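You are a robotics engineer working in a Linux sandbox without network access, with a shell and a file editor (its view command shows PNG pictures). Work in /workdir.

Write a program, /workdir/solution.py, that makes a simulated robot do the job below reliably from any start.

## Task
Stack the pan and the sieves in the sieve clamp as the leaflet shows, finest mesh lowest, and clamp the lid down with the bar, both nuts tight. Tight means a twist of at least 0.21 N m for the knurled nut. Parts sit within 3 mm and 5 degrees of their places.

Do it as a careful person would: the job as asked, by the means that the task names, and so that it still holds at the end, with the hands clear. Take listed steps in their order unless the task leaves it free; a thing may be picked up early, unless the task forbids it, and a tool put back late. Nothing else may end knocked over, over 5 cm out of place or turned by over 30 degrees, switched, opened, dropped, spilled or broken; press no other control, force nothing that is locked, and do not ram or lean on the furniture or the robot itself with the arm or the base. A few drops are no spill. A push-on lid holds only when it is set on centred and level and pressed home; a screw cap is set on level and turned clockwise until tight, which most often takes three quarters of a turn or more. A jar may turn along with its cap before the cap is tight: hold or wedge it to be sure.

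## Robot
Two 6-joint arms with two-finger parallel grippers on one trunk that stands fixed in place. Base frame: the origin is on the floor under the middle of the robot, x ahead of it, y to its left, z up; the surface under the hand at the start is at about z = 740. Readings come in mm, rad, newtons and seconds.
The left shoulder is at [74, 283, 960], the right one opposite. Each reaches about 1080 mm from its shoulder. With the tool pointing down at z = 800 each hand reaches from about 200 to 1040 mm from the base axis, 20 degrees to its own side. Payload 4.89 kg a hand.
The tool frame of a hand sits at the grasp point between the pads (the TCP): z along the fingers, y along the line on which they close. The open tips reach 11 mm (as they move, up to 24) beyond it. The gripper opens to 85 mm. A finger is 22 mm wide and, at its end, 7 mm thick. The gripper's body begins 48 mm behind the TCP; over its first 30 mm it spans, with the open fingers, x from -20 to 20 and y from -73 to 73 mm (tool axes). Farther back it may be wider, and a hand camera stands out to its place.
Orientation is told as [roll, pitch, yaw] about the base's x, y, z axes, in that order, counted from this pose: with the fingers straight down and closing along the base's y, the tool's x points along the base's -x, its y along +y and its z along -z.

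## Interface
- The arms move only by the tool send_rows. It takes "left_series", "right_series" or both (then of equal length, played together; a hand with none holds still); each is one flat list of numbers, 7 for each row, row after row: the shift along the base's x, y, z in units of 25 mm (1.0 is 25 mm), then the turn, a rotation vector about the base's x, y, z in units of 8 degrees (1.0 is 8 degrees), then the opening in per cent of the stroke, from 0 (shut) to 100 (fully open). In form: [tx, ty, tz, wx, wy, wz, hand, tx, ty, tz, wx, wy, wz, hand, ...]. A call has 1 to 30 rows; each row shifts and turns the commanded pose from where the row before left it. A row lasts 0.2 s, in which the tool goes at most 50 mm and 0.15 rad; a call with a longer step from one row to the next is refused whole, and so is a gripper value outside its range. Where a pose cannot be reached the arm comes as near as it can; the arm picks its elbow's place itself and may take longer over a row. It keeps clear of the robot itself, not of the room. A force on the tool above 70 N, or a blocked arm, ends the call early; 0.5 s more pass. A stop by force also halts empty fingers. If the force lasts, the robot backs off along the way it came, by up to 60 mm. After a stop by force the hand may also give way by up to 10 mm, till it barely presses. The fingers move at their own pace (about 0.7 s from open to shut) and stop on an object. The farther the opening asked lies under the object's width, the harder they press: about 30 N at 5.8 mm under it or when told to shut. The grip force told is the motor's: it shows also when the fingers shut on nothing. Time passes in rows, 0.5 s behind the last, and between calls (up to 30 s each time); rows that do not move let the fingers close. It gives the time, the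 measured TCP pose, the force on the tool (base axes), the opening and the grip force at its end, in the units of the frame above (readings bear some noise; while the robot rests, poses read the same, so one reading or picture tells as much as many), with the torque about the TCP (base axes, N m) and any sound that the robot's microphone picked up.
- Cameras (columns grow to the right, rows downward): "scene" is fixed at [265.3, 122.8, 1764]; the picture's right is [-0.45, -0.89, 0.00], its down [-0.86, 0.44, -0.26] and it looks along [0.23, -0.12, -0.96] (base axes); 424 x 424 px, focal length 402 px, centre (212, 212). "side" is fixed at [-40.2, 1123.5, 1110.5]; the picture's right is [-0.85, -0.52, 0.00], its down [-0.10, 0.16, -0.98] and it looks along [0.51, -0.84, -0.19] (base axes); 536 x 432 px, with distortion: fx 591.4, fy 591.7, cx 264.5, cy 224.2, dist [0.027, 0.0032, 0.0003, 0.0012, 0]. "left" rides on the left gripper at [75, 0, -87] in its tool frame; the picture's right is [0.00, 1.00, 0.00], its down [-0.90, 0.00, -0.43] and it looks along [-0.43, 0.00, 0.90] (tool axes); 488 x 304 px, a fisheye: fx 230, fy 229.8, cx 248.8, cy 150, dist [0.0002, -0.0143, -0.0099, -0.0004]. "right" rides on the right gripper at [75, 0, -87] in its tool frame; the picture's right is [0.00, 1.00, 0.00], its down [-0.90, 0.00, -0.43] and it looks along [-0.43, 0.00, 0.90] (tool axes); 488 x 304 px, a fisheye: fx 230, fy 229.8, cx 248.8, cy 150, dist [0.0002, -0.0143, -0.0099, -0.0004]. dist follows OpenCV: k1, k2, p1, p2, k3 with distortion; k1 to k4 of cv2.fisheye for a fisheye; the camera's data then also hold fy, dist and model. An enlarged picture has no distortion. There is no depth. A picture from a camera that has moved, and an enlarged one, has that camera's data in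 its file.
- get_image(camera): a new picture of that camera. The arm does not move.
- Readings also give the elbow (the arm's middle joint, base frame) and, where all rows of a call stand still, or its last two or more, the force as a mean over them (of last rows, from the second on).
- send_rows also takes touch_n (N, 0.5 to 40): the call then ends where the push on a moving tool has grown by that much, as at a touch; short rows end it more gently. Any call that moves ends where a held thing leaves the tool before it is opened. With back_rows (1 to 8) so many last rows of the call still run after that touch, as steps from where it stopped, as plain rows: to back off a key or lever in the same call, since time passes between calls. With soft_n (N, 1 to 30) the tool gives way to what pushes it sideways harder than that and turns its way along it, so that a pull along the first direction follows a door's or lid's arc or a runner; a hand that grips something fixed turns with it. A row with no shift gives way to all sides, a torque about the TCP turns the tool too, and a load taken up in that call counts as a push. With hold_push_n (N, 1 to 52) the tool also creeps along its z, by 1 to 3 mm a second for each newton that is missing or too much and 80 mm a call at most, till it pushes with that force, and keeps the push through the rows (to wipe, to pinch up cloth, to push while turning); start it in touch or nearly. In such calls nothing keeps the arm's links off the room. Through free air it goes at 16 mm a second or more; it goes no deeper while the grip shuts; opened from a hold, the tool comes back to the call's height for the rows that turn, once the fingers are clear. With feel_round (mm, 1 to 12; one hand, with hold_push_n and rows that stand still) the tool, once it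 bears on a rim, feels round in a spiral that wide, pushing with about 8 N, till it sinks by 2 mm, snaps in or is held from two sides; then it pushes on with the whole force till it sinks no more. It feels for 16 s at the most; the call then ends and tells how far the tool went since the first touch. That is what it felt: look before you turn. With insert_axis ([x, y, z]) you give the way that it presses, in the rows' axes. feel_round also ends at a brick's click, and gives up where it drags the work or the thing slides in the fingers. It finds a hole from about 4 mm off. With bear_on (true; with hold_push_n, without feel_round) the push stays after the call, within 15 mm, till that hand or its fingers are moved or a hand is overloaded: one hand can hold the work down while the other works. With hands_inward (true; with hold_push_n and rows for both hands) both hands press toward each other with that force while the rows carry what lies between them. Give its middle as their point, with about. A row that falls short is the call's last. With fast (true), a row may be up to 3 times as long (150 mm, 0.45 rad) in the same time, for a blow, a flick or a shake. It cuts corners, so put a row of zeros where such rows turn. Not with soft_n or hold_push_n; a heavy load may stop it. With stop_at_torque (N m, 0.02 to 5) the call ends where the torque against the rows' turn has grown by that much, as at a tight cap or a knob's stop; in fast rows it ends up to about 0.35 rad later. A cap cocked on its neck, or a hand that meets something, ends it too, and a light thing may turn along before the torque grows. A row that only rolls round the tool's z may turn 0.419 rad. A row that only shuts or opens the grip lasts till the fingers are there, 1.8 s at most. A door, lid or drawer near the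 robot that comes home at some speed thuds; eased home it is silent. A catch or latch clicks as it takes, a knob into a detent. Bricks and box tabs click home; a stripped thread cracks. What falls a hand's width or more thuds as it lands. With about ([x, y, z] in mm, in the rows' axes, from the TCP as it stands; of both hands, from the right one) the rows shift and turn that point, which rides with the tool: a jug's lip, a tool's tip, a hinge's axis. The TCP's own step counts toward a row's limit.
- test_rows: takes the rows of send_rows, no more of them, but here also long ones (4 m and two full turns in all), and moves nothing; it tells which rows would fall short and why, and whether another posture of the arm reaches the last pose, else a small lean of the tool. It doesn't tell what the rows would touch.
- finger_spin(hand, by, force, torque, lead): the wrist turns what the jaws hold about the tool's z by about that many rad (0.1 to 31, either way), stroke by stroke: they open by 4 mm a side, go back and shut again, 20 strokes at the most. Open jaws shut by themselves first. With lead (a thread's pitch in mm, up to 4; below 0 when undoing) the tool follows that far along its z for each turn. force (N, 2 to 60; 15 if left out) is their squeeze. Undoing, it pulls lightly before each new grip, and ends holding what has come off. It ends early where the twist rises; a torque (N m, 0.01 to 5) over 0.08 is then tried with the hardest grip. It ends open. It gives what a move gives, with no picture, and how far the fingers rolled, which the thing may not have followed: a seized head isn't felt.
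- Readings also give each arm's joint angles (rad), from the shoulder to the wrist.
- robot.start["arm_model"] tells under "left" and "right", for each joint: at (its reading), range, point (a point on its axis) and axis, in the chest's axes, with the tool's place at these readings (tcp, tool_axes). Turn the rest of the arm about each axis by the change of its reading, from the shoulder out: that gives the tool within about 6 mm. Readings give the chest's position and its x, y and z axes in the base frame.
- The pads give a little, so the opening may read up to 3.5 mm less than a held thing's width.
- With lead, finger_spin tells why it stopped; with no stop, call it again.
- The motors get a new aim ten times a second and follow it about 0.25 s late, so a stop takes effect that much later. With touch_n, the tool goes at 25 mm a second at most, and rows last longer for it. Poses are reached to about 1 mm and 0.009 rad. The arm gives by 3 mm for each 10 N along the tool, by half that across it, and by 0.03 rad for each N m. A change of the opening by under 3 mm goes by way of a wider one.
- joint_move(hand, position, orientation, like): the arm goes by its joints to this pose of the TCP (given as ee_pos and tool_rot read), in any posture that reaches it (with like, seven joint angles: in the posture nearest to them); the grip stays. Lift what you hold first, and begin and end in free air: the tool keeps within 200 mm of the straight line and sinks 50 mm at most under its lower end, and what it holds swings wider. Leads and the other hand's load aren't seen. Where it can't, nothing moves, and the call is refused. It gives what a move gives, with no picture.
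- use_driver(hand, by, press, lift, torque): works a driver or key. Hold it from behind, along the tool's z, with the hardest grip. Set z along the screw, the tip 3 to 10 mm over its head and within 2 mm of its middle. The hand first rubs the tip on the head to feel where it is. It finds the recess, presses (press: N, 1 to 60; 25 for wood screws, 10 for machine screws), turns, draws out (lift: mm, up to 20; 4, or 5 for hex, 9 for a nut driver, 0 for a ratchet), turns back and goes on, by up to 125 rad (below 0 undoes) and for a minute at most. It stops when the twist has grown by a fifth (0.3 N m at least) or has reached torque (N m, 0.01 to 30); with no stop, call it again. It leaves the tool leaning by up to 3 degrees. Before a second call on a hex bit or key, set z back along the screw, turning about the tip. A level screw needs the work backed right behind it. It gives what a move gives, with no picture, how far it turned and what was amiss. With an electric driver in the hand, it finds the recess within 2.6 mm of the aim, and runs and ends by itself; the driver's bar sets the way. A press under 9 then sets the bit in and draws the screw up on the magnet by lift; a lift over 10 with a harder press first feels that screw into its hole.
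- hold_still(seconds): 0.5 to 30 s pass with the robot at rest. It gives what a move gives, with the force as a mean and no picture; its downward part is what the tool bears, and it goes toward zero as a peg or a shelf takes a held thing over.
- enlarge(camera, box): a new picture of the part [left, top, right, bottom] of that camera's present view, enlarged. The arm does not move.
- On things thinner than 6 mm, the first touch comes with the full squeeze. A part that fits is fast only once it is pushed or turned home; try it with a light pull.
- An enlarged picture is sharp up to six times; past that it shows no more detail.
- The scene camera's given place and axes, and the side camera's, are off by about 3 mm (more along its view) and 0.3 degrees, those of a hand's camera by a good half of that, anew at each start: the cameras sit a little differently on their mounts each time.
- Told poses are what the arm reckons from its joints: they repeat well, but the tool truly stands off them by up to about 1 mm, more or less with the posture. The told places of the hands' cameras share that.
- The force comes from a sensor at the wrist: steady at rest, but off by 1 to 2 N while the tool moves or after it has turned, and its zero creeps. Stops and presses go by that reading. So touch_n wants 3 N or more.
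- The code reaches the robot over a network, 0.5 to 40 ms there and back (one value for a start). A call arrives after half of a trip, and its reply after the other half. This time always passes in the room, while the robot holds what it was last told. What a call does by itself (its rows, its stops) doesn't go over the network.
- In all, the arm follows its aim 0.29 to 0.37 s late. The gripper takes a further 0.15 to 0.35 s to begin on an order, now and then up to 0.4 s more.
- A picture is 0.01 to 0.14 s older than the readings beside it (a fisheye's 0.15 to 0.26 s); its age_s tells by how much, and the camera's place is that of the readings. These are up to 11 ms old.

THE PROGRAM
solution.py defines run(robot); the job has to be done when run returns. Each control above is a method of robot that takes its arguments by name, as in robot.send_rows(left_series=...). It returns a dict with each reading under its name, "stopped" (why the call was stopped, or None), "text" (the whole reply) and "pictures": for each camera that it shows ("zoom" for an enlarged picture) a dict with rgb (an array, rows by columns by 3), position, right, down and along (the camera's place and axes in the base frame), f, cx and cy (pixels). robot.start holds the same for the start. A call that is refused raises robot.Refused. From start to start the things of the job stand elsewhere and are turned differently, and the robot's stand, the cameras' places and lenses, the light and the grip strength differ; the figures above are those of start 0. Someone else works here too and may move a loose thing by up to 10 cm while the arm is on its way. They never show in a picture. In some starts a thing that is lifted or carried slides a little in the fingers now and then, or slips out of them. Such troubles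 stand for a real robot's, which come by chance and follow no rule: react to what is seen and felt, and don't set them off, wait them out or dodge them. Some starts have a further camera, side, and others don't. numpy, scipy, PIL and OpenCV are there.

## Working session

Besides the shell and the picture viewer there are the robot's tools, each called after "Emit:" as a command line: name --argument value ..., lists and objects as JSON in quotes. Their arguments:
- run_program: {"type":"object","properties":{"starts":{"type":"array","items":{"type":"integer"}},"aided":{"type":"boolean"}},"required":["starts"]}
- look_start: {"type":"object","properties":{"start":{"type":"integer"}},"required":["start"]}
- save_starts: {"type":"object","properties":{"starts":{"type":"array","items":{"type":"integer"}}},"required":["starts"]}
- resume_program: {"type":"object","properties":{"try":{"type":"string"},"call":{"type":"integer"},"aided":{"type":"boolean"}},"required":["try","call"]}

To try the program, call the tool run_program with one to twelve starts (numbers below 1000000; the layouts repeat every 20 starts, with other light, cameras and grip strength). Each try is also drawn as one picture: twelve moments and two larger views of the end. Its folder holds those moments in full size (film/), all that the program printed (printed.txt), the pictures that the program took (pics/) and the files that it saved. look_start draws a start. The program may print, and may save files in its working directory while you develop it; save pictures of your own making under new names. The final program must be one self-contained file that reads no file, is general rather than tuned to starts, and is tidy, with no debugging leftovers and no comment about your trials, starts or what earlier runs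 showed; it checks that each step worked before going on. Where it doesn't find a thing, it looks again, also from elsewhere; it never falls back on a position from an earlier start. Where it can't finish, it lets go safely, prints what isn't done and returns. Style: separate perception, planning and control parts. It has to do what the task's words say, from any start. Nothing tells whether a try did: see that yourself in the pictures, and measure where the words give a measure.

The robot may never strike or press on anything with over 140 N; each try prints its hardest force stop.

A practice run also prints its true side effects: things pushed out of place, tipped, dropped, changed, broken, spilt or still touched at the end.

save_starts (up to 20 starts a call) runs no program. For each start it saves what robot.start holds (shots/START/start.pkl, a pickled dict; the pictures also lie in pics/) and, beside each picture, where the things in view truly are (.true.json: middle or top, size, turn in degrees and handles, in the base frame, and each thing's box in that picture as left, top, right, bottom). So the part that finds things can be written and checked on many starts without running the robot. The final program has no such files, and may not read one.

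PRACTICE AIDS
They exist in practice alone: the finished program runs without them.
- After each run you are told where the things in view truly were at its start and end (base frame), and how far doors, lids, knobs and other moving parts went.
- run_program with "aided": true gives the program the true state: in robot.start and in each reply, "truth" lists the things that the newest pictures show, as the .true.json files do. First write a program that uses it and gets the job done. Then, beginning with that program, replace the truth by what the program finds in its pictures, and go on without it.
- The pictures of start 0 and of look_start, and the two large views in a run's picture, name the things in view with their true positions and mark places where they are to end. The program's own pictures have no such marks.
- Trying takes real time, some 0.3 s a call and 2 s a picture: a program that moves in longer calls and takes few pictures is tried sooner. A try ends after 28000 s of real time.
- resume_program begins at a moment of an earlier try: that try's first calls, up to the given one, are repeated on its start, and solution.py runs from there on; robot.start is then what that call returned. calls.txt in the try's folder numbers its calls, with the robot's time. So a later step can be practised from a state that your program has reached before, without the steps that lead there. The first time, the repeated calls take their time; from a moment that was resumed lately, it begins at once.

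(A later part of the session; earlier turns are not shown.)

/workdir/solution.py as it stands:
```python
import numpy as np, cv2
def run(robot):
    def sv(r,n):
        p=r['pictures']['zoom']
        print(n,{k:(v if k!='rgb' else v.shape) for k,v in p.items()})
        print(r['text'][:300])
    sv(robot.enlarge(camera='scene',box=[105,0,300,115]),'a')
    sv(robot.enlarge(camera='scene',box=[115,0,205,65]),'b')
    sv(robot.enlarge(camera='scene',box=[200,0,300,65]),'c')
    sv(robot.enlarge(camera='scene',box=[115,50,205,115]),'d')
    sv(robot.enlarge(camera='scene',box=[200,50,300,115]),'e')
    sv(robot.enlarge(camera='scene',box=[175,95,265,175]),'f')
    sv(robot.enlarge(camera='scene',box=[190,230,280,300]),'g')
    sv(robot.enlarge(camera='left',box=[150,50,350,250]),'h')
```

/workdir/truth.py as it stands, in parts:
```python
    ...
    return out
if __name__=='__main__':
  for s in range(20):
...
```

Emit:
run_program --starts '[15]'

```text
start 15: the program ran to its end; ended at 0 s after 8 calls; force stops 0; side effects: none; picture: runs/002_start15/film.png
truly, at the start (base frame, mm): sieve clamp middle [775.0, -137.0, 843.0], turned 73.0 degrees; sieve pan middle [667.0, -347.0, 758.0], turned -54.0 degrees; purple sieve middle [803.0, 64.0, 758.0], turned -90.0 degrees; blue sieve middle [538.0, -134.0, 754.0], turned 10.0 degrees; green sieve middle [799.0, -419.0, 758.0], turned -143.0 degrees; yellow sieve middle [581.0, 201.0, 758.0], turned -28.0 degrees; orange sieve middle [803.0, 176.0, 758.0], turned -90.0 degrees; red sieve middle [661.0, 47.0, 758.0], turned -86.0 degrees; sieve lid middle [695.0, 176.0, 761.0], turned -90.0 degrees; clamp bar middle [412.0, -167.0, 746.0], turned 125.0 degrees; knurled nut middle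 [512.0, -475.0, 750.0], turned -84.0 degrees; knurled nut middle [625.0, -528.0, 752.0], turned -110.0 degrees; sieve tray middle [695.0, 120.0, 745.0], turned -90.0 degrees; sieve clamp tray middle [689.0, -426.0, 746.0], turned -90.0 degrees
truly, at the end (base frame, mm): sieve clamp middle [775.0, -137.0, 843.0], turned 73.0 degrees; sieve pan middle [667.0, -347.0, 758.0], turned -54.0 degrees; purple sieve middle [803.0, 64.0, 758.0], turned -90.0 degrees; blue sieve middle [538.0, -134.0, 754.0], turned 10.0 degrees; green sieve middle [799.0, -419.0, 758.0], turned -143.0 degrees; yellow sieve middle [581.0, 201.0, 758.0], turned -28.0 degrees; orange sieve middle [803.0, 176.0, 758.0], turned -90.0 degrees; red sieve middle [661.0, 47.0, 758.0], turned -86.0 degrees; sieve lid middle [695.0, 176.0, 761.0], turned -90.0 degrees; clamp bar middle [412.0, -167.0, 746.0], turned 125.0 degrees; knurled nut middle [512.0, -475.0, 750.0], turned -84.0 degrees; knurled nut middle [625.0, -528.0, 752.0], turned -110.0 degrees; sieve tray middle [695.0, 120.0, 745.0], turned -90.0 degrees; sieve clamp tray middle [689.0, -426.0, 746.0], turned -90.0 degrees
a {'position': array([ 228.7,  -98.6, 1818.1]), 'right': array([-0.0203, -0.9998,  0.    ]), 'down': array([-0.9552,  0.0194, -0.2952]), 'along': array([ 0.2951, -0.006 , -0.9554]), 'f': 903.0, 'cx': 232.7, 'cy': 461.0, 'age_s': 0.097, 'rgb': (424, 424, 3)}
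2.17 times; it has an f, cx and cy of its own
b {'position': array([ 228.7,  -98.6, 1818.1]), 'right': array([-0.0203, -0.9998,  0.    ]), 'down': array([-0.9552,  0.0194, -0.2952]), 'along': array([ 0.2951, -0.006 , -0.9554]), 'f': 1956.5, 'cx': 457.0, 'cy': 998.8, 'age_s': 0.04, 'rgb': (424, 424, 3)}
4.71 times; it has an f, cx and cy of its own
c {'position': array([ 228.7,  -98.6, 1818.1]), 'right': array([-0.0203, -0.9998,  0.    ]), 'down': array([-0.9552,  0.0194, -0.2952]), 'along': array([ 0.2951, -0.006 , -0.9554]), 'f': 1760.8, 'cx': 50.9, 'cy': 898.9, 'age_s': 0.04, 'rgb': (424, 424, 3)}
4.24 times; it has an f, cx and cy of its own
d {'position': array([ 228.7,  -98.6, 1818.1]), 'right': array([-0.0203, -0.9998,  0.    ]), 'down': array([-0.9552,  0.0194, -0.2952]), 'along': array([ 0.2951, -0.006 , -0.9554]), 'f': 1956.5, 'cx': 457.0, 'cy': 822.1, 'age_s': 0.05, 'rgb': (424, 424, 3)}
4.71 times; it has an f, cx and cy of its own
e {'position': array([ 228.7,  -98.6, 1818.1]), 'right': array([-0.0203, -0.9998,  0.    ]), 'down': array([-0.9552,  0.0194, -0.2952]), 'along': array([ 0.2951, -0.006 , -0.9554]), 'f': 1760.8, 'cx': 50.9, 'cy': 761.1, 'age_s': 0.06, 'rgb': (424, 424, 3)}
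4.24 times; it has an f, cx and cy of its own
f {'position': array([ 228.7,  -98.6, 1818.1]), 'right': array([-0.0203, -0.9998,  0.    ]), 'down': array([-0.9552,  0.0194, -0.2952]), 'along': array([ 0.2951, -0.006 , -0.9554]), 'f': 1956.5, 'cx': 174.3, 'cy': 574.8, 'age_s': 0.07, 'rgb': (424, 424, 3)}
4.71 times; it has an f, cx and cy of its own
g {'position': array([ 228.7,  -98.6, 1818.1]), 'right': array([-0.0203, -0.9998,  0.    ]), 'down': array([-0.9552,  0.0194, -0.2952]), 'along': array([ 0.2951, -0.006 , -0.9554]), 'f': 1956.5, 'cx': 103.6, 'cy': -37.7, 'age_s': 0.08, 'rgb': (424, 424, 3)}
4.71 times; it has an f, cx and cy of its own
h {'position': array([ 507.8,  204.7, 1127. ]), 'right': array([-0.0014,  1.    ,  0.0015]), 'down': array([9.045e-01, 6.000e-04, 4.266e-01]), 'along': array([ 0.4266,  0.002 , -0.9045]), 'f': 485.5, 'cx': 240.6, 'cy': 243.8, 'age_s': 0.187, 'rgb': (488, 488, 3)}
2.11 times; it has an f, cx and cy of its own
```

```bash
cd /workdir; ls -R runs/002_start15 | head -60; cat runs/002_start15/calls.txt; python3 -c "
import cv2,numpy as np,glob
f=sorted(glob.glob('runs/002_start15/pics/*zoom*.png'));print(f)
im=[cv2.resize(cv2.imread(x),(800,800),interpolation=cv2.INTER_CUBIC) for x in f]
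cv2.imwrite('v/a.png',np.vstack([np.hstack(im[1:3]),np.hstack(im[3:5])]))
cv2.imwrite('v/b.png',np.hstack([cv2.resize(i,(560,560),interpolation=cv2.INTER_AREA) for i in im[5:8]]))
"
```

```text
runs/002_start15:
calls.txt
film
film.png
pics
printed.txt
solution.py

runs/002_start15/film:
00_0s.png
01_0s.png
02_0s.png
03_0s.png
04_0s.png
05_0s.png
06_0s.png
07_0s.png
08_0s.png
09_0s.png
10_0s.png
11_0s.png

runs/002_start15/pics:
000_left.json
000_left.png
000_right.json
000_right.png
000_scene.json
000_scene.png
000_side.json
000_side.png
001_zoom.json
001_zoom.png
002_zoom.json
002_zoom.png
003_zoom.json
003_zoom.png
004_zoom.json
004_zoom.png
005_zoom.json
005_zoom.png
006_zoom.json
006_zoom.png
007_zoom.json
007_zoom.png
008_zoom.json
008_zoom.png
1 0.0 s enlarge
2 0.0 s enlarge
3 0.0 s enlarge
4 0.1 s enlarge
5 0.1 s enlarge
6 0.1 s enlarge
7 0.1 s enlarge
8 0.1 s enlarge
['runs/002_start15/pics/001_zoom.png', 'runs/002_start15/pics/002_zoom.png', 'runs/002_start15/pics/003_zoom.png', 'runs/002_start15/pics/004_zoom.png', 'runs/002_start15/pics/005_zoom.png', 'runs/002_start15/pics/006_zoom.png', 'runs/002_start15/pics/007_zoom.png', 'runs/002_start15/pics/008_zoom.png']
```

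View /workdir/v/a.png

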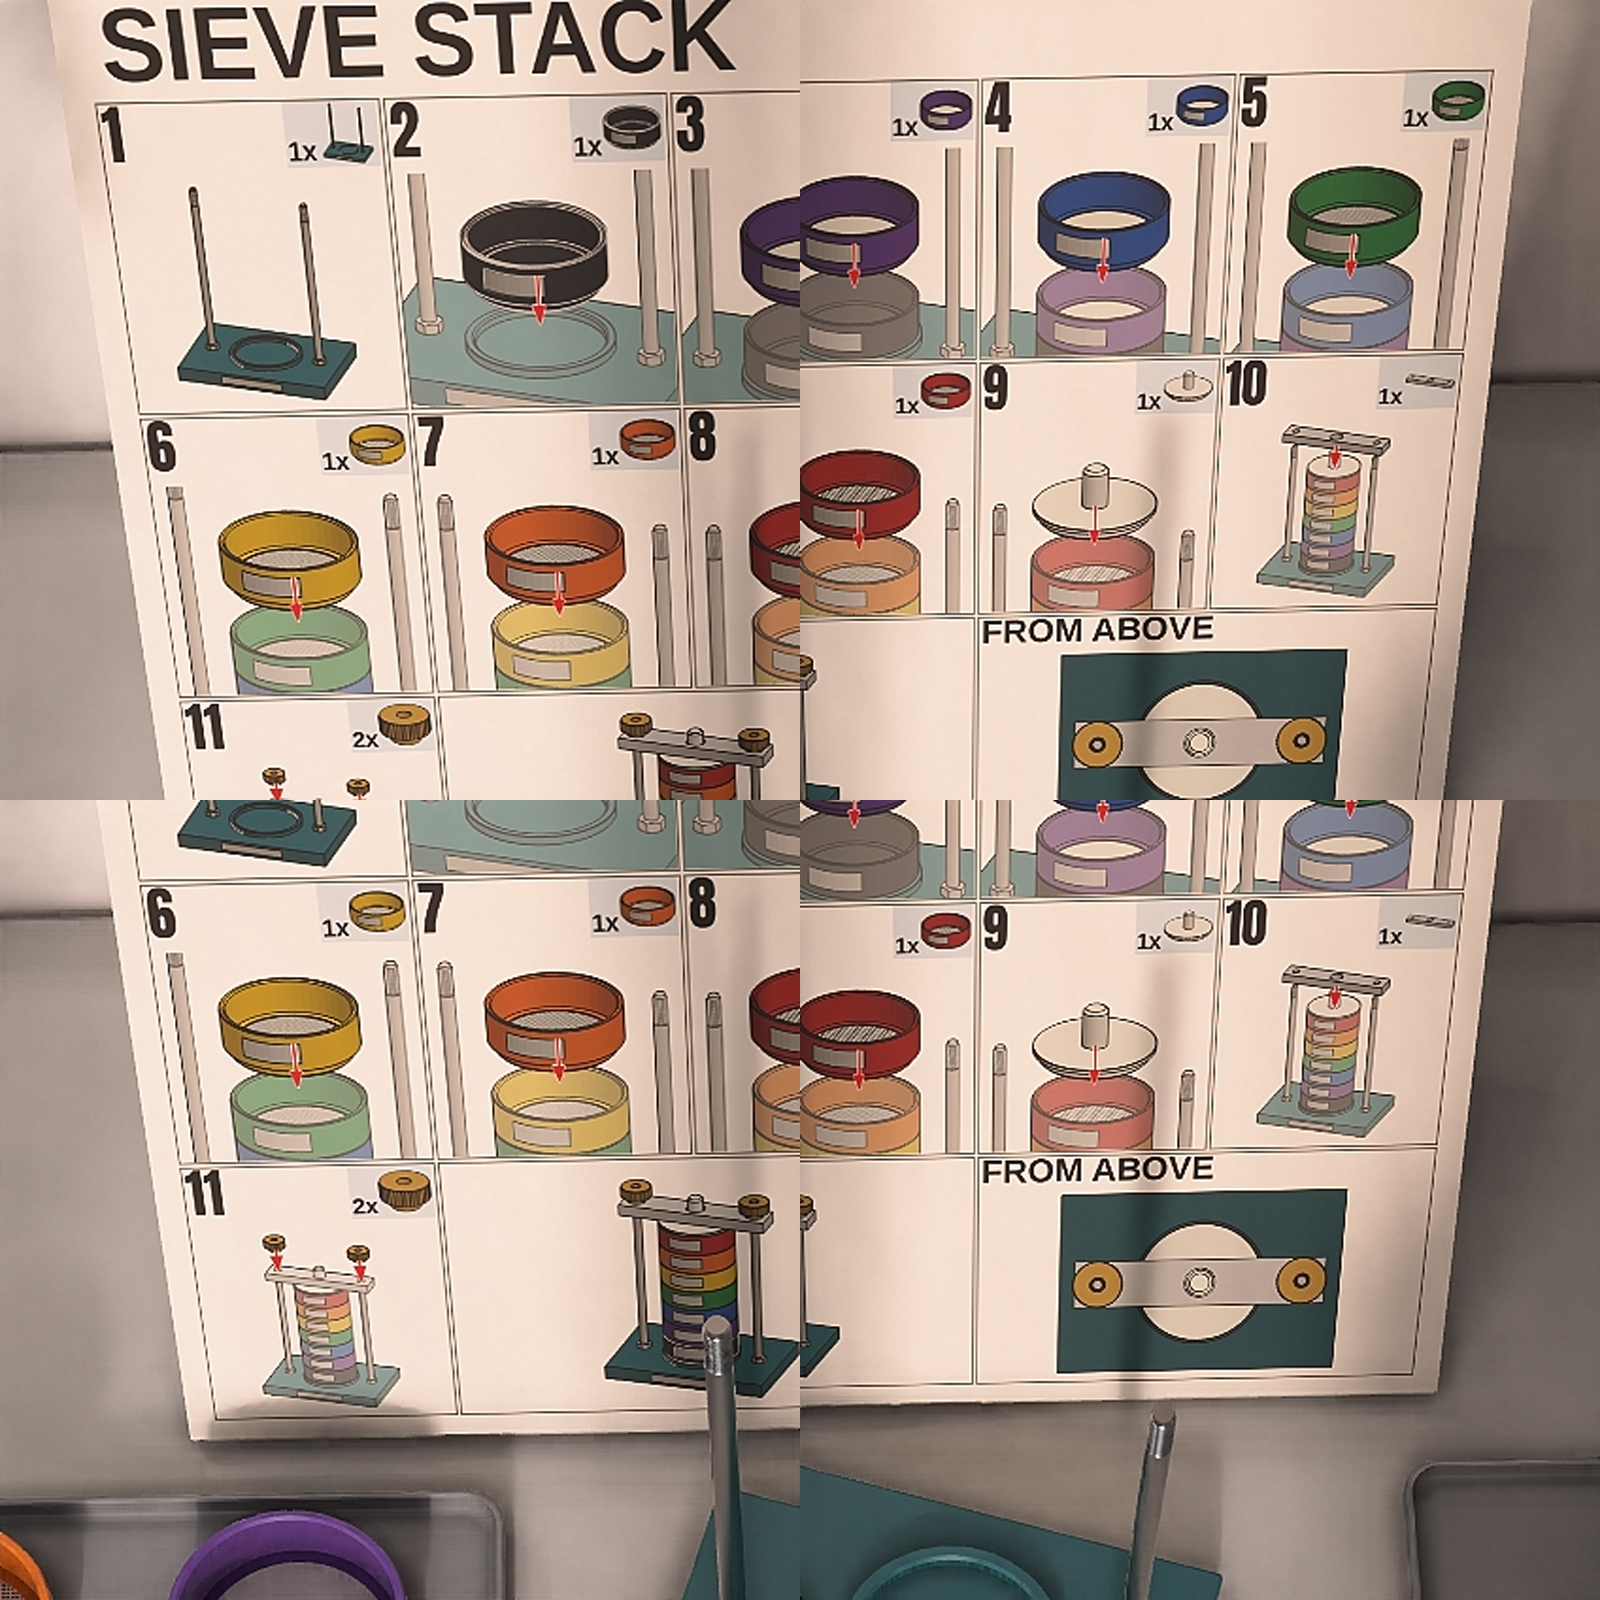

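View /workdir/v/b.png

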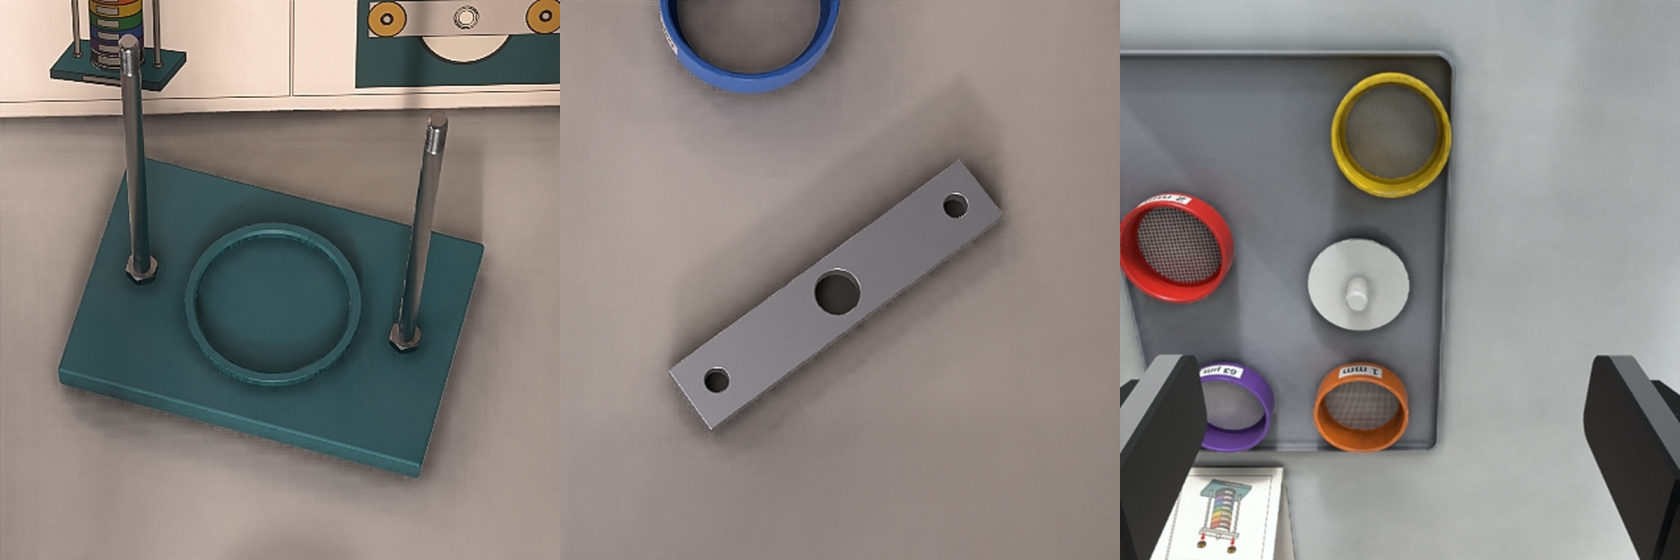

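```bash
cd /workdir; mkdir -p ex; cat > ex/base.py <<'E'
import numpy as np, cv2, time, pickle, os
from scipy.spatial.transform import Rotation as Rot
R0=np.diag([-1.,1,-1])
def Rt(rpy): return Rot.from_euler('xyz',rpy).as_matrix()@R0
def Ryaw(d): return Rt([0,0,np.radians(d)])
class B:
    def __init__(s,robot):
        s.r=robot; s.last=robot.start; s.g={'left':100,'right':100}; s.shots=[]
    def pose(s,h): return np.array(s.last[h+'_ee_pos']),Rt(s.last[h+'_tool_rot'])
    def move(s,h,p,R=None,g=None,v=45,**kw):
        p0,R_=s.pose(h)
        if R is None: R=R_
        if g is not None: s.g[h]=g
        d=np.array(p,float)-p0; w=Rot.from_matrix(R@R_.T).as_rotvec()
        n=int(max(1,np.ceil(np.linalg.norm(d)/v),np.ceil(np.linalg.norm(w)/0.14)))
        row=list(d/n/25)+list(np.degrees(w)/n/8)+[s.g[h]]
        while n>0:
            t=time.time()
            s.last=s.r.send_rows(**{h+'_series':[float(x) for x in row*min(n,30)]},**kw); n-=30
        q,Q=s.pose(h)
        print('move',h,np.round(p,1),'err',np.round(q-p,2),np.round(Rot.from_matrix(Q@R.T).as_rotvec(),4),'F',s.last[h+'_wrist_force'],'T',s.last[h+'_torque'],'w',s.last[h+'_width'],s.last[h+'_grasp_force'],s.last['stopped'],'t',s.last['time_s'],'real %.1f'%(time.time()-t),list(s.last.get('pictures',{})))
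    def zoom(s,c,box,tag=''):
        r=s.r.enlarge(camera=c,box=box); p=dict(r['pictures']['zoom']); p['tag']=tag; p['cam']=c;p['box']=box
        p['read']={k:v for k,v in s.last.items() if k not in('pictures','text','arm_model')}
        s.shots.append(p); return p
    def img(s,c,tag=''):
        r=s.r.get_image(camera=c); p=dict(r['pictures'][c]); p['tag']=tag; p['cam']=c
        p['read']={k:v for k,v in s.last.items() if k not in('pictures','text','arm_model')}
        s.shots.append(p); return p
    def save(s): pickle.dump(s.shots,open('shots.pkl','wb'))
def proj(p,X):
    d=np.array(X,float)-p['position']; c=np.array([d@p['right'],d@p['down'],d@p['along']])
    if p.get('model')=='fisheye':
        r=np.hypot(c[0],c[1]); th=np.arctan2(r,c[2]); k=p['dist']
        t=th*(1+k[0]*th**2+k[1]*th**4+k[2]*th**6+k[3]*th**8); return np.array([p['cx']+p['f']*t*c[0]/r,p['cy']+p['fy']*t*c[1]/r])
    return np.array([p['cx']+p['f']*c[0]/c[2],p['cy']+p['f']*c[1]/c[2]])
def boxat(p,X,half):
    u=proj(p,X); return [int(u[0]-half),int(u[1]-half),int(u[0]+half),int(u[1]+half)]
E
cat ex/base.py > solution.py; cat >> solution.py <<'E'
def run(robot):
    b=B(robot); print(os.getcwd(), os.listdir('.'))
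    try:
        b.move('left',[500,400,1000],Ryaw(0)); print(b.last['text']); print([k for k in b.last])
        b.move('right',[600,-250,1050],Ryaw(0))
        # the right hand's camera looks level at the left hand
        b.move('left',[500,100,1000],Ryaw(0))
        sd=b.img('side')
        b.zoom('side',boxat(sd,[480,100,1090],80),'grip')
        b.move('left',[500,100,1000],Ryaw(90))
        b.zoom('side',boxat(sd,[480,100,1090],80),'grip')
        b.move('left',[500,400,1000],Ryaw(0))
        for X,tag in (([667,-347,758],'pan'),([625,-528,752],'nut'),([512,-475,750],'nut tilt'),([412,-167,746],'bar')):
            b.move('right',[X[0],X[1],900],Ryaw(0))
            b.move('right',[X[0],X[1],820],Ryaw(0))
            p=b.img('right',tag)
            b.zoom('right',boxat(p,X,70 if 'nut' not in tag else 40),tag)
            b.move('right',[X[0],X[1],900],Ryaw(0))
        b.zoom('right',[0,0,488,304],'full')
        print(b.last['text'])
    finally: b.save()
E
```

```text
(no output)
```

Emit:
run_program --starts '[15]'

```text
start 15: the program ran to its end; ended at 28 s after 29 calls; force stops 0; side effects: none; picture: runs/003_start15/film.png
truly, at the start (base frame, mm): sieve clamp middle [775.0, -137.0, 843.0], turned 73.0 degrees; sieve pan middle [667.0, -347.0, 758.0], turned -54.0 degrees; purple sieve middle [803.0, 64.0, 758.0], turned -90.0 degrees; blue sieve middle [538.0, -134.0, 754.0], turned 10.0 degrees; green sieve middle [799.0, -419.0, 758.0], turned -143.0 degrees; yellow sieve middle [581.0, 201.0, 758.0], turned -28.0 degrees; orange sieve middle [803.0, 176.0, 758.0], turned -90.0 degrees; red sieve middle [661.0, 47.0, 758.0], turned -86.0 degrees; sieve lid middle [695.0, 176.0, 761.0], turned -90.0 degrees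; clamp bar middle [412.0, -167.0, 746.0], turned 125.0 degrees; knurled nut middle [512.0, -475.0, 750.0], turned -84.0 degrees; knurled nut middle [625.0, -528.0, 752.0], turned -110.0 degrees; sieve tray middle [695.0, 120.0, 745.0], turned -90.0 degrees; sieve clamp tray middle [689.0, -426.0, 746.0], turned -90.0 degrees
truly, at the end (base frame, mm): sieve clamp middle [775.0, -137.0, 843.0], turned 73.0 degrees; sieve pan middle [667.0, -347.0, 758.0], turned -54.0 degrees; purple sieve middle [803.0, 64.0, 758.0], turned -90.0 degrees; blue sieve middle [538.0, -134.0, 754.0], turned 10.0 degrees; green sieve middle [799.0, -419.0, 758.0], turned -143.0 degrees; yellow sieve middle [581.0, 201.0, 758.0], turned -28.0 degrees; orange sieve middle [803.0, 176.0, 758.0], turned -90.0 degrees; red sieve middle [661.0, 47.0, 758.0], turned -86.0 degrees; sieve lid middle [695.0, 176.0, 761.0], turned -90.0 degrees; clamp bar middle [412.0, -167.0, 746.0], turned 125.0 degrees; knurled nut middle [512.0, -475.0, 750.0], turned -84.0 degrees; knurled nut middle [625.0, -528.0, 752.0], turned -110.0 degrees; sieve clamp tray middle [689.0, -426.0, 746.0], turned -90.0 degrees; folded teal t-shirt middle [681.0, 698.0, 769.0], turned -89.0 degrees; sieve tray middle [695.0, 120.0, 745.0], turned -90.0 degrees; folded blue t-shirt middle [688.0, 701.0, 749.0], turned -91.0 degrees
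ht [ 667 -347  900] err [ 0.6 -1.  -0.1] [ 0.002  0.002 -0.   ] F [-0.1, -0.6, 0.3] T [0.07, -0.01, 0.0] w 85.2 0.0 None t 13.5 real 1.5 []
move right [ 667 -347  820] err [-0.6  0.6 -0.4] [0. 0. 0.] F [0.4, -0.2, 0.5] T [0.02, 0.05, 0.01] w 85.2 0.0 None t 14.5 real 1.1 []
move right [ 667 -347  900] err [ 0.1 -0.5  0.6] [ 0.    -0.004  0.   ] F [-0.1, -0.3, 0.0] T [0.04, 0.0, -0.01] w 85.2 0.0 None t 15.6 real 1.1 []
move right [ 625 -528  900] err [ 0.4  0.6 -0.6] [-0.004  0.005  0.002] F [-0.1, -0.2, 0.2] T [0.01, 0.0, 0.0] w 85.2 0.0 None t 17.5 real 1.7 []
move right [ 625 -528  820] err [0.  0.4 0.9] [-0.004 -0.     0.002] F [0.7, -0.4, 0.3] T [0.05, 0.1, 0.02] w 85.2 0.2 None t 18.5 real 1.2 []
move right [ 625 -528  900] err [-0.1 -0.1 -0.5] [ 0.005 -0.    -0.007] F [0.3, 0.2, 0.1] T [-0.03, 0.06, 0.0] w 85.2 0.1 None t 19.6 real 0.9 []
move right [ 512 -475  900] err [ 0.2 -0.4  0. ] [-0.003 -0.003 -0.   ] F [0.1, -0.4, 0.2] T [0.04, 0.03, 0.01] w 85.2 0.0 None t 20.9 real 1.0 []
move right [ 512 -475  820] err [ 0.3 -0.2  0.2] [-0.002  0.002  0.002] F [0.2, -0.1, -0.1] T [0.02, 0.03, 0.02] w 85.2 0.0 None t 22.0 real 0.9 []
move right [ 512 -475  900] err [-0.1  0.2 -0.3] [0.005 0.    0.   ] F [-0.6, -0.2, -0.5] T [0.02, -0.06, 0.0] w 85.2 0.0 None t 23.1 real 0.9 []
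move right [ 412 -167  900] err [-0.5  0.8  0.3] [-0.001 -0.002 -0.   ] F [0.2, -0.1, -0.3] T [0.02, 0.03, 0.0] w 85.2 0.1 None t 25.3 real 1.7 []
move right [ 412 -167  820] err [ 0.3 -0.7 -0.1] [ 0.002  0.002 -0.   ] F [-0.1, -0.3, 0.0] T [0.04, -0.03, 0.01] w 85.2 0.0 None t 26.4 real 0.8 []
move right [ 412 -167  900] err [-0.5  0.3  0.1] [-0.002  0.     0.   ] F [-0.4, -0.4, 0.0] T [0.05, -0.04, 0.0] w 85.2 0.1 None t 27.5 real 0.9 []
time_s: 27.5
left_ee_pos: [500.0, 400.8, 999.9]
left_tool_rot: [-0.007, -0.004, 0.002]
left_wrist_force: [-0.6, -0.4, 0.2]
left_torque: [0.05, -0.09, 0.01]
left_width: 85.2
left_grasp_force: 0.0
left_joint angles: [-0.271, -0.112, 0.0, 2.049, 1.939, 1.564, -0.269]
left_elbow: [17.1, 401.0, 1381.8]
right_ee_pos: [411.5, -166.7, 900.1]
right_tool_rot: [-0.002, 0.0, 0.0]
right_wrist_force: [-0.4, -0.4, 0.0]
right_torque: [0.05, -0.04, 0.0]
right_width: 85.2
right_grasp_force: 0.1
right_joint angles: [0.311, 0.01, 0.0, 2.229, 2.238, 1.573, 0.311]
right_elbow: [62.1, -412.0, 1384.9]
right joints allow a turn about the tool's z of: [2.618, -3.316]
chest position: [-0.1, -0.0, 960.0]
chest axes: [[1.0, -0.0001, 0.0], [0.0001, 1.0, 0.0], [0.0, 0.0, 1.0]]
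```

```bash
cd /workdir; ls runs/003_start15 runs/003_start15/pics | head -50; head -32 runs/003_start15/printed.txt | cut -c1-400; cat > sheet.py <<'E'
import sys,pickle,cv2,numpy as np
def sheet(ims,out,cols=3,size=520,labels=None):
    t=[]
    for i,im in enumerate(ims):
        h,w=im.shape[:2]; k=size/max(h,w); im=cv2.resize(im,(int(w*k),int(h*k)),interpolation=cv2.INTER_CUBIC if k>1 else cv2.INTER_AREA)
        c=np.zeros((size,size,3),np.uint8); c[:im.shape[0],:im.shape[1]]=im
        if labels: cv2.putText(c,str(labels[i]),(4,16),0,0.55,(255,0,255),2)
        t.append(c)
    while len(t)%cols: t.append(np.zeros_like(t[0]))
    cv2.imwrite(out,np.vstack([np.hstack(t[i:i+cols]) for i in range(0,len(t),cols)])[:,:,::-1])
if __name__=='__main__':
    S=pickle.load(open(sys.argv[1]+'/shots.pkl','rb')); idx=eval(sys.argv[2]) if len(sys.argv)>2 else range(len(S))
    sheet([S[i]['rgb'] for i in idx],'v/a.png',int(sys.argv[3]) if len(sys.argv)>3 else 3,int(sys.argv[4]) if len(sys.argv)>4 else 520,[f"{i} {S[i]['tag']}" for i in idx])
E
python3 sheet.py runs/003_start15 "[1,2,3,4,6,8,9,10,11]"
```

```text
runs/003_start15:
calls.txt
film
film.png
pics
printed.txt
shots.pkl
solution.py

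runs/003_start15/pics:
000_left.json
000_left.png
000_right.json
000_right.png
000_scene.json
000_scene.png
000_side.json
000_side.png
005_side.json
005_side.png
006_zoom.json
006_zoom.png
008_zoom.json
008_zoom.png
013_right.json
013_right.png
014_zoom.json
014_zoom.png
019_right.json
019_right.png
020_zoom.json
020_zoom.png
024_right.json
024_right.png
025_zoom.json
025_zoom.png
030_right.json
030_right.png
031_zoom.json
031_zoom.png
033_zoom.json
033_zoom.png
/workdir/runs/003_start15 ['.link', 'solution.py', 'printed.txt', 'pics']
move left [ 500  400 1000] err [ 0.2 -0.1  0. ] [-0.005 -0.     0.002] F [0.0, -0.7, 0.2] T [0.11, -0.01, 0.0] w 85.2 0.0 None t 1.7 real 1.6 []
time_s: 1.7
left_ee_pos: [500.2, 399.9, 1000.0]
left_tool_rot: [-0.005, 0.0, 0.002]
left_wrist_force: [0.0, -0.7, 0.2]
left_torque: [0.11, -0.01, 0.0]
left_width: 85.2
left_grasp_force: 0.0
left_joint angles: [-0.265, -0.11, 0.0, 2.047, 1.936, 1.566, -0.264]
left_elbow: [17.0, 401.0, 1382.1]
right_ee_pos: [652.4, -447.2, 1080.5]
right_tool_rot: [0.0, -0.002, 0.0]
right_wrist_force: [-0.1, 0.0, 0.4]
right_torque: [-0.01, -0.01, 0.02]
right_width: 85.2
right_grasp_force: 0.0
right_joint angles: [-0.274, 0.211, 0.0, 1.496, 1.707, 1.569, -0.274]
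right_elbow: [148.0, -437.0, 1375.9]
left joints allow a turn about the tool's z of: [2.793, -3.316]
chest position: [-0.1, -0.0, 960.0]
chest axes: [[1.0, 0.0001, 0.0], [-0.0001, 1.0, 0.0], [0.0, 0.0, 1.0]]
['stopped', 'text', 'time_s', 'left_ee_pos', 'left_tool_rot', 'left_wrist_force', 'left_torque', 'left_width', 'left_grasp_force', 'left_joint angles', 'left_elbow', 'right_ee_pos', 'right_tool_rot', 'right_wrist_force', 'right_torque', 'right_width', 'right_grasp_force', 'right_joint angles', 'right_elbow', "left joints allow a turn about the tool's z of", 'chest position', 'chest axes', 'picture
move right [ 600 -250 1050] err [-0.6 -0.1 -0.1] [-0.002 -0.002 -0.   ] F [-0.3, -0.1, 0.2] T [0.01, -0.05, 0.01] w 85.2 0.1 None t 3.4 real 1.5 []
move left [ 500  100 1000] err [ 0.  -0.6 -0.2] [0.002 0.001 0.002] F [-0.5, 0.0, -0.2] T [-0.01, -0.08, 0.0] w 85.2 0.0 None t 5.6 real 1.8 []
move left [ 500  100 1000] err [-0.1 -0.6  0. ] [ 0.      0.004  -0.0018] F [0.4, 4.9, -2.8] T [-0.64, 0.01, 0.04] w 85.2 0.0 None t 8.7 real 2.5 []
move left [ 500  400 1000] err [0.1 1.1 0. ] [-0.009 -0.004 -0.   ] F [-0.2, -0.6, -0.3] T [0.09, -0.04, 0.0] w 85.2 0.1 None t 11.8 real 2.6 []
move right [ 667 -347  900] err [ 0.6 -1.  -0.1] [ 0.002  0.002 -0.   ] F [-0.1, -0.6, 0.3] T [0.07, -0.01, 0.0] w 85.2 0.0 None t 13.5 real 1.5 []
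move right [ 667 -347  820] err [-0.6  0.6 -0.4] [0. 0. 0.] F [0.4, -0.2, 0.5] T [0.02, 0.05, 0.01] w 85.2 0.0 None t 14.5 real 1.1 []
move right [ 667 -347  900] err [ 0.1 -0.5  0.6] [ 0.    -0.004  0.   ] F [-0.1, -0.3, 0.0] T [0.04, 0.0, -0.01] w 85.2 0.0 None t 15.6 real 1.1 []
move right [ 625 -528  900] err [ 0.4  0.6 -0.6] [-0.004  0.005  0.002] F [-0.1, -0.2, 0.2] T [0.01, 0.0, 0.0] w 85.2 0.0 None t 17.5 real 1.7 []
move right [ 625 -528  820] err [0.  0.4 0.9] [-0.004 -0.     0.002] F [0.7, -0.4, 0.3] T [0.05, 0.1, 0.02] w 85.2 0.2 None t 18.5 real 1.2 []
```

View /workdir/v/a.png

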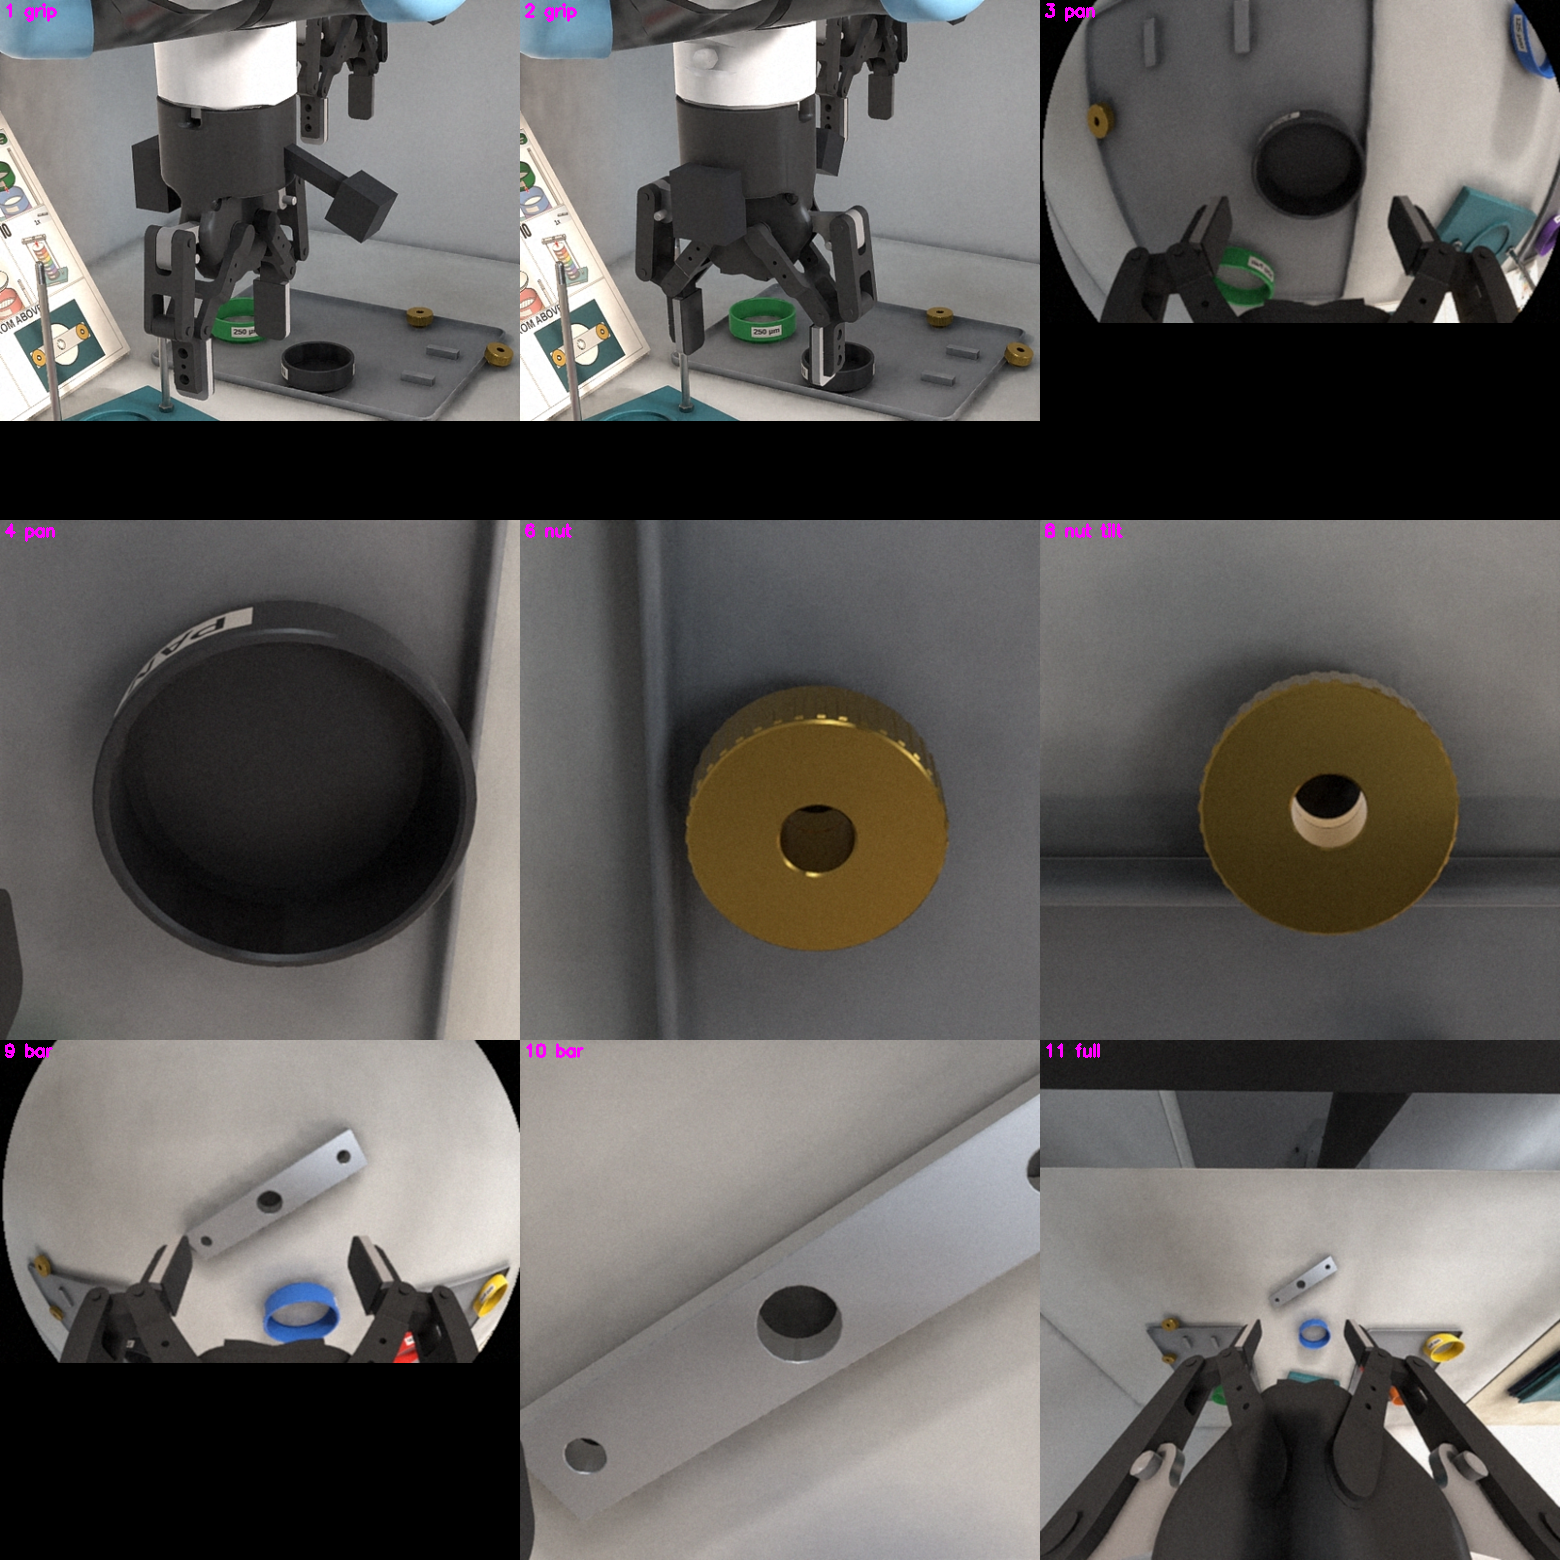

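```bash
cd /workdir; cat shots/15/pics/000_side.json; echo; cat ex/base.py > solution.py; cat >> solution.py <<'E'
def run(robot):
    b=B(robot)
    try:
        sd=robot.start['pictures']['side']; C=sd['position']
        b.move('right',[450,-450,1050],Ryaw(0))
        P=np.array([480,300,C[2]-90]); d=P-C; az=np.degrees(np.arctan2(d[1],d[0])); print(az)
        y0=az+90
        for y in (y0,y0+90):
            b.move('left',P,Ryaw(y)); 
            b.zoom('side',boxat(sd,P+[0,0,80],75),'grip')
        b.move('left',P,g=89);b.move('left',P,g=89); b.zoom('side',boxat(sd,P+[0,0,80],75),'grip')
        b.move('left',P,g=35);b.move('left',P,g=35); b.zoom('side',boxat(sd,P+[0,0,80],75),'grip')
        b.move('left',P,Ryaw(0),g=100)
        P=np.array([480,300,C[2]]); 
        for X,zg,tag in (([661,47,758],765,'red'),([695,176,761],780,'lid')):
            b.move('left',[X[0],X[1],1000],Ryaw(90))
            b.move('left',[X[0],X[1],800],Ryaw(90))
            b.move('left',[X[0],X[1],zg],Ryaw(90),v=10)
            b.move('left',[X[0],X[1],zg],g=0)
            b.move('left',[X[0],X[1],zg],g=0)
            b.move('left',[X[0],X[1],1000])
            b.zoom('left',[148,110,348,304],tag)
            b.move('left',P,Ryaw(y0+90))
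            b.zoom('side',boxat(sd,P,36),tag)
            b.move('left',[X[0],X[1],1000],Ryaw(90))
            b.move('left',[X[0],X[1],zg+1],Ryaw(90))
            b.move('left',[X[0],X[1],zg+1],g=100);b.move('left',[X[0],X[1],zg+1],g=100)
            b.move('left',[X[0],X[1],1000])
        b.move('left',[400,400,1000],Ryaw(0))
        for X,zg,tag in (([625,-528,752],768,'nut'),):
            b.move('right',[X[0],X[1],1000],Ryaw(0))
            b.move('right',[X[0],X[1],800],Ryaw(0),g=60)
            b.move('right',[X[0],X[1],zg+3],Ryaw(0),v=10)
            b.move('right',[X[0],X[1],zg+3],g=0)
            b.move('right',[X[0],X[1],zg+3],g=0)
            b.move('right',[X[0],X[1],1000])
            b.zoom('right',[198,160,298,260],tag)
            P=np.array([500,-50,C[2]])
            b.move('right',P,Ryaw(y0+90))
            b.zoom('side',boxat(sd,P,30),tag)
        b.zoom('side',boxat(sd,[775,-137,930],36),'rods')
        b.zoom('side',boxat(sd,[775,-137,770],42),'base')
    finally: b.save()
E
```

```text
{"position": [175.7, 644.9, 1294.4], "right": [-0.8949, -0.4462, 0.0], "down": [-0.2096, 0.4204, -0.8828], "along": [0.3939, -0.7901, -0.4697], "f": 442.6, "cx": 264.5, "cy": 224.2, "fy": 442.8, "dist": [0.027, 0.0032, 0.0003, 0.0012, 0], "model": "radial", "age_s": 0.093}
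```

Emit:
run_program --starts '[15]'

```text
start 15: the program crashed; ended at 4 s after 3 calls; force stops 0; side effects: none; picture: runs/004_start15/film.png
truly, at the start (base frame, mm): sieve clamp middle [775.0, -137.0, 843.0], turned 73.0 degrees; sieve pan middle [667.0, -347.0, 758.0], turned -54.0 degrees; purple sieve middle [803.0, 64.0, 758.0], turned -90.0 degrees; blue sieve middle [538.0, -134.0, 754.0], turned 10.0 degrees; green sieve middle [799.0, -419.0, 758.0], turned -143.0 degrees; yellow sieve middle [581.0, 201.0, 758.0], turned -28.0 degrees; orange sieve middle [803.0, 176.0, 758.0], turned -90.0 degrees; red sieve middle [661.0, 47.0, 758.0], turned -86.0 degrees; sieve lid middle [695.0, 176.0, 761.0], turned -90.0 degrees; clamp bar middle [412.0, -167.0, 746.0], turned 125.0 degrees; knurled nut middle [512.0, -475.0, 750.0], turned -84.0 degrees; knurled nut middle [625.0, -528.0, 752.0], turned -110.0 degrees; sieve tray middle [695.0, 120.0, 745.0], turned -90.0 degrees; sieve clamp tray middle [689.0, -426.0, 746.0], turned -90.0 degrees
truly, at the end (base frame, mm): sieve clamp middle [775.0, -137.0, 843.0], turned 73.0 degrees; sieve pan middle [667.0, -347.0, 758.0], turned -54.0 degrees; purple sieve middle [803.0, 64.0, 758.0], turned -90.0 degrees; blue sieve middle [538.0, -134.0, 754.0], turned 10.0 degrees; green sieve middle [799.0, -419.0, 758.0], turned -143.0 degrees; yellow sieve middle [581.0, 201.0, 758.0], turned -28.0 degrees; orange sieve middle [803.0, 176.0, 758.0], turned -90.0 degrees; red sieve middle [661.0, 47.0, 758.0], turned -86.0 degrees; sieve lid middle [695.0, 176.0, 761.0], turned -90.0 degrees; clamp bar middle [412.0, -167.0, 746.0], turned 125.0 degrees; knurled nut middle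 [512.0, -475.0, 750.0], turned -84.0 degrees; knurled nut middle [625.0, -528.0, 752.0], turned -110.0 degrees; sieve clamp tray middle [689.0, -426.0, 746.0], turned -90.0 degrees
move right [ 450 -450 1050] err [-0.3 -0.3  0. ] [ 0.002 -0.006  0.   ] F [-0.2, 0.3, 0.0] T [-0.04, -0.01, 0.02] w 85.2 0.0 None t 1.7 real 1.6 []
-48.578532183911406
move left [ 480.   300.  1204.4] err [ 0.1  0.2 -0.4] [-0.0017 -0.0041  0.0001] F [0.0, 1.8, -1.3] T [-0.22, -0.02, 0.03] w 85.2 0.1 None t 3.6 real 1.6 []
Traceback (most recent call last):
  File "solution.py", line 48, in run
    b.zoom('side',boxat(sd,P+[0,0,80],75),'grip')
    ~~~~~~^^^^^^^^^^^^^^^^^^^^^^^^^^^^^^^^^^^^^^^
  File "solution.py", line 23, in zoom
    r=s.r.enlarge(camera=c,box=box); p=dict(r['pictures']['zoom']); p['tag']=tag; p['cam']=c;p['box']=box
Refused: -73 is not a number from 0 to 432
```

```bash
cd /workdir; cat ex/base.py > solution.py; cat >> solution.py <<'E'
def run(robot):
    b=B(robot)
    try:
        sd=robot.start['pictures']['side']; C=sd['position']
        b.move('right',[450,-450,1050],Ryaw(0))
        P=np.array([400,450,1000.]); d=P-C; az=np.degrees(np.arctan2(d[1],d[0])); print(az)
        y0=az+90
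        for y in (y0,y0+90):
            b.move('left',P,Ryaw(y)); 
            b.zoom('side',boxat(sd,P+[0,0,80],90),'grip')
        b.move('left',P,g=89);b.move('left',P,g=89); b.zoom('side',boxat(sd,P+[0,0,80],90),'grip')
        b.move('left',P,g=35);b.move('left',P,g=35); b.zoom('side',boxat(sd,P+[0,0,80],90),'grip')
        b.move('left',P,Ryaw(0),g=100)
        P=np.array([400,450,1110]); 
        for X,zg,tag in (([655,253,758],768,'yellow'),([660,381,761],783,'lid')):
            b.move('left',[X[0],X[1],1000],Ryaw(45))
            b.move('left',[X[0],X[1],810],Ryaw(45))
            b.move('left',[X[0],X[1],zg],Ryaw(45),v=10)
            b.move('left',[X[0],X[1],zg],g=0)
            b.move('left',[X[0],X[1],zg],g=0)
            b.move('left',[X[0],X[1],1000])
            b.zoom('left',[148,110,348,304],tag)
            b.move('left',P,Ryaw(y0+90))
            b.zoom('side',boxat(sd,P,44),tag)
            b.move('left',[X[0],X[1],1000],Ryaw(45))
            b.move('left',[X[0],X[1],zg+1],Ryaw(45))
            b.move('left',[X[0],X[1],zg+1],g=100);b.move('left',[X[0],X[1],zg+1],g=100)
            b.move('left',[X[0],X[1],1000])
        b.move('left',[700,600,1100],Ryaw(0))
        for X,zg,tag in (([624,-302,752],768,'nut'),):
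            b.move('right',[X[0],X[1],1000],Ryaw(90))
            b.move('right',[X[0],X[1],800],Ryaw(90),g=60)
            b.move('right',[X[0],X[1],zg+3],Ryaw(90),v=10)
            b.move('right',[X[0],X[1],zg+3],g=0)
            b.move('right',[X[0],X[1],zg+3],g=0)
            b.move('right',[X[0],X[1],1100])
            b.zoom('right',[198,160,298,260],tag)
            P=np.array([400,200,C[2]])
            b.move('right',P,Ryaw(y0+90))
            b.zoom('side',boxat(sd,P,30),tag)
        b.zoom('side',boxat(sd,[544,64,930],36),'rods')
        b.zoom('side',boxat(sd,[544,64,770],46),'base')
    finally: b.save()
E
```

```text
(no output)
```

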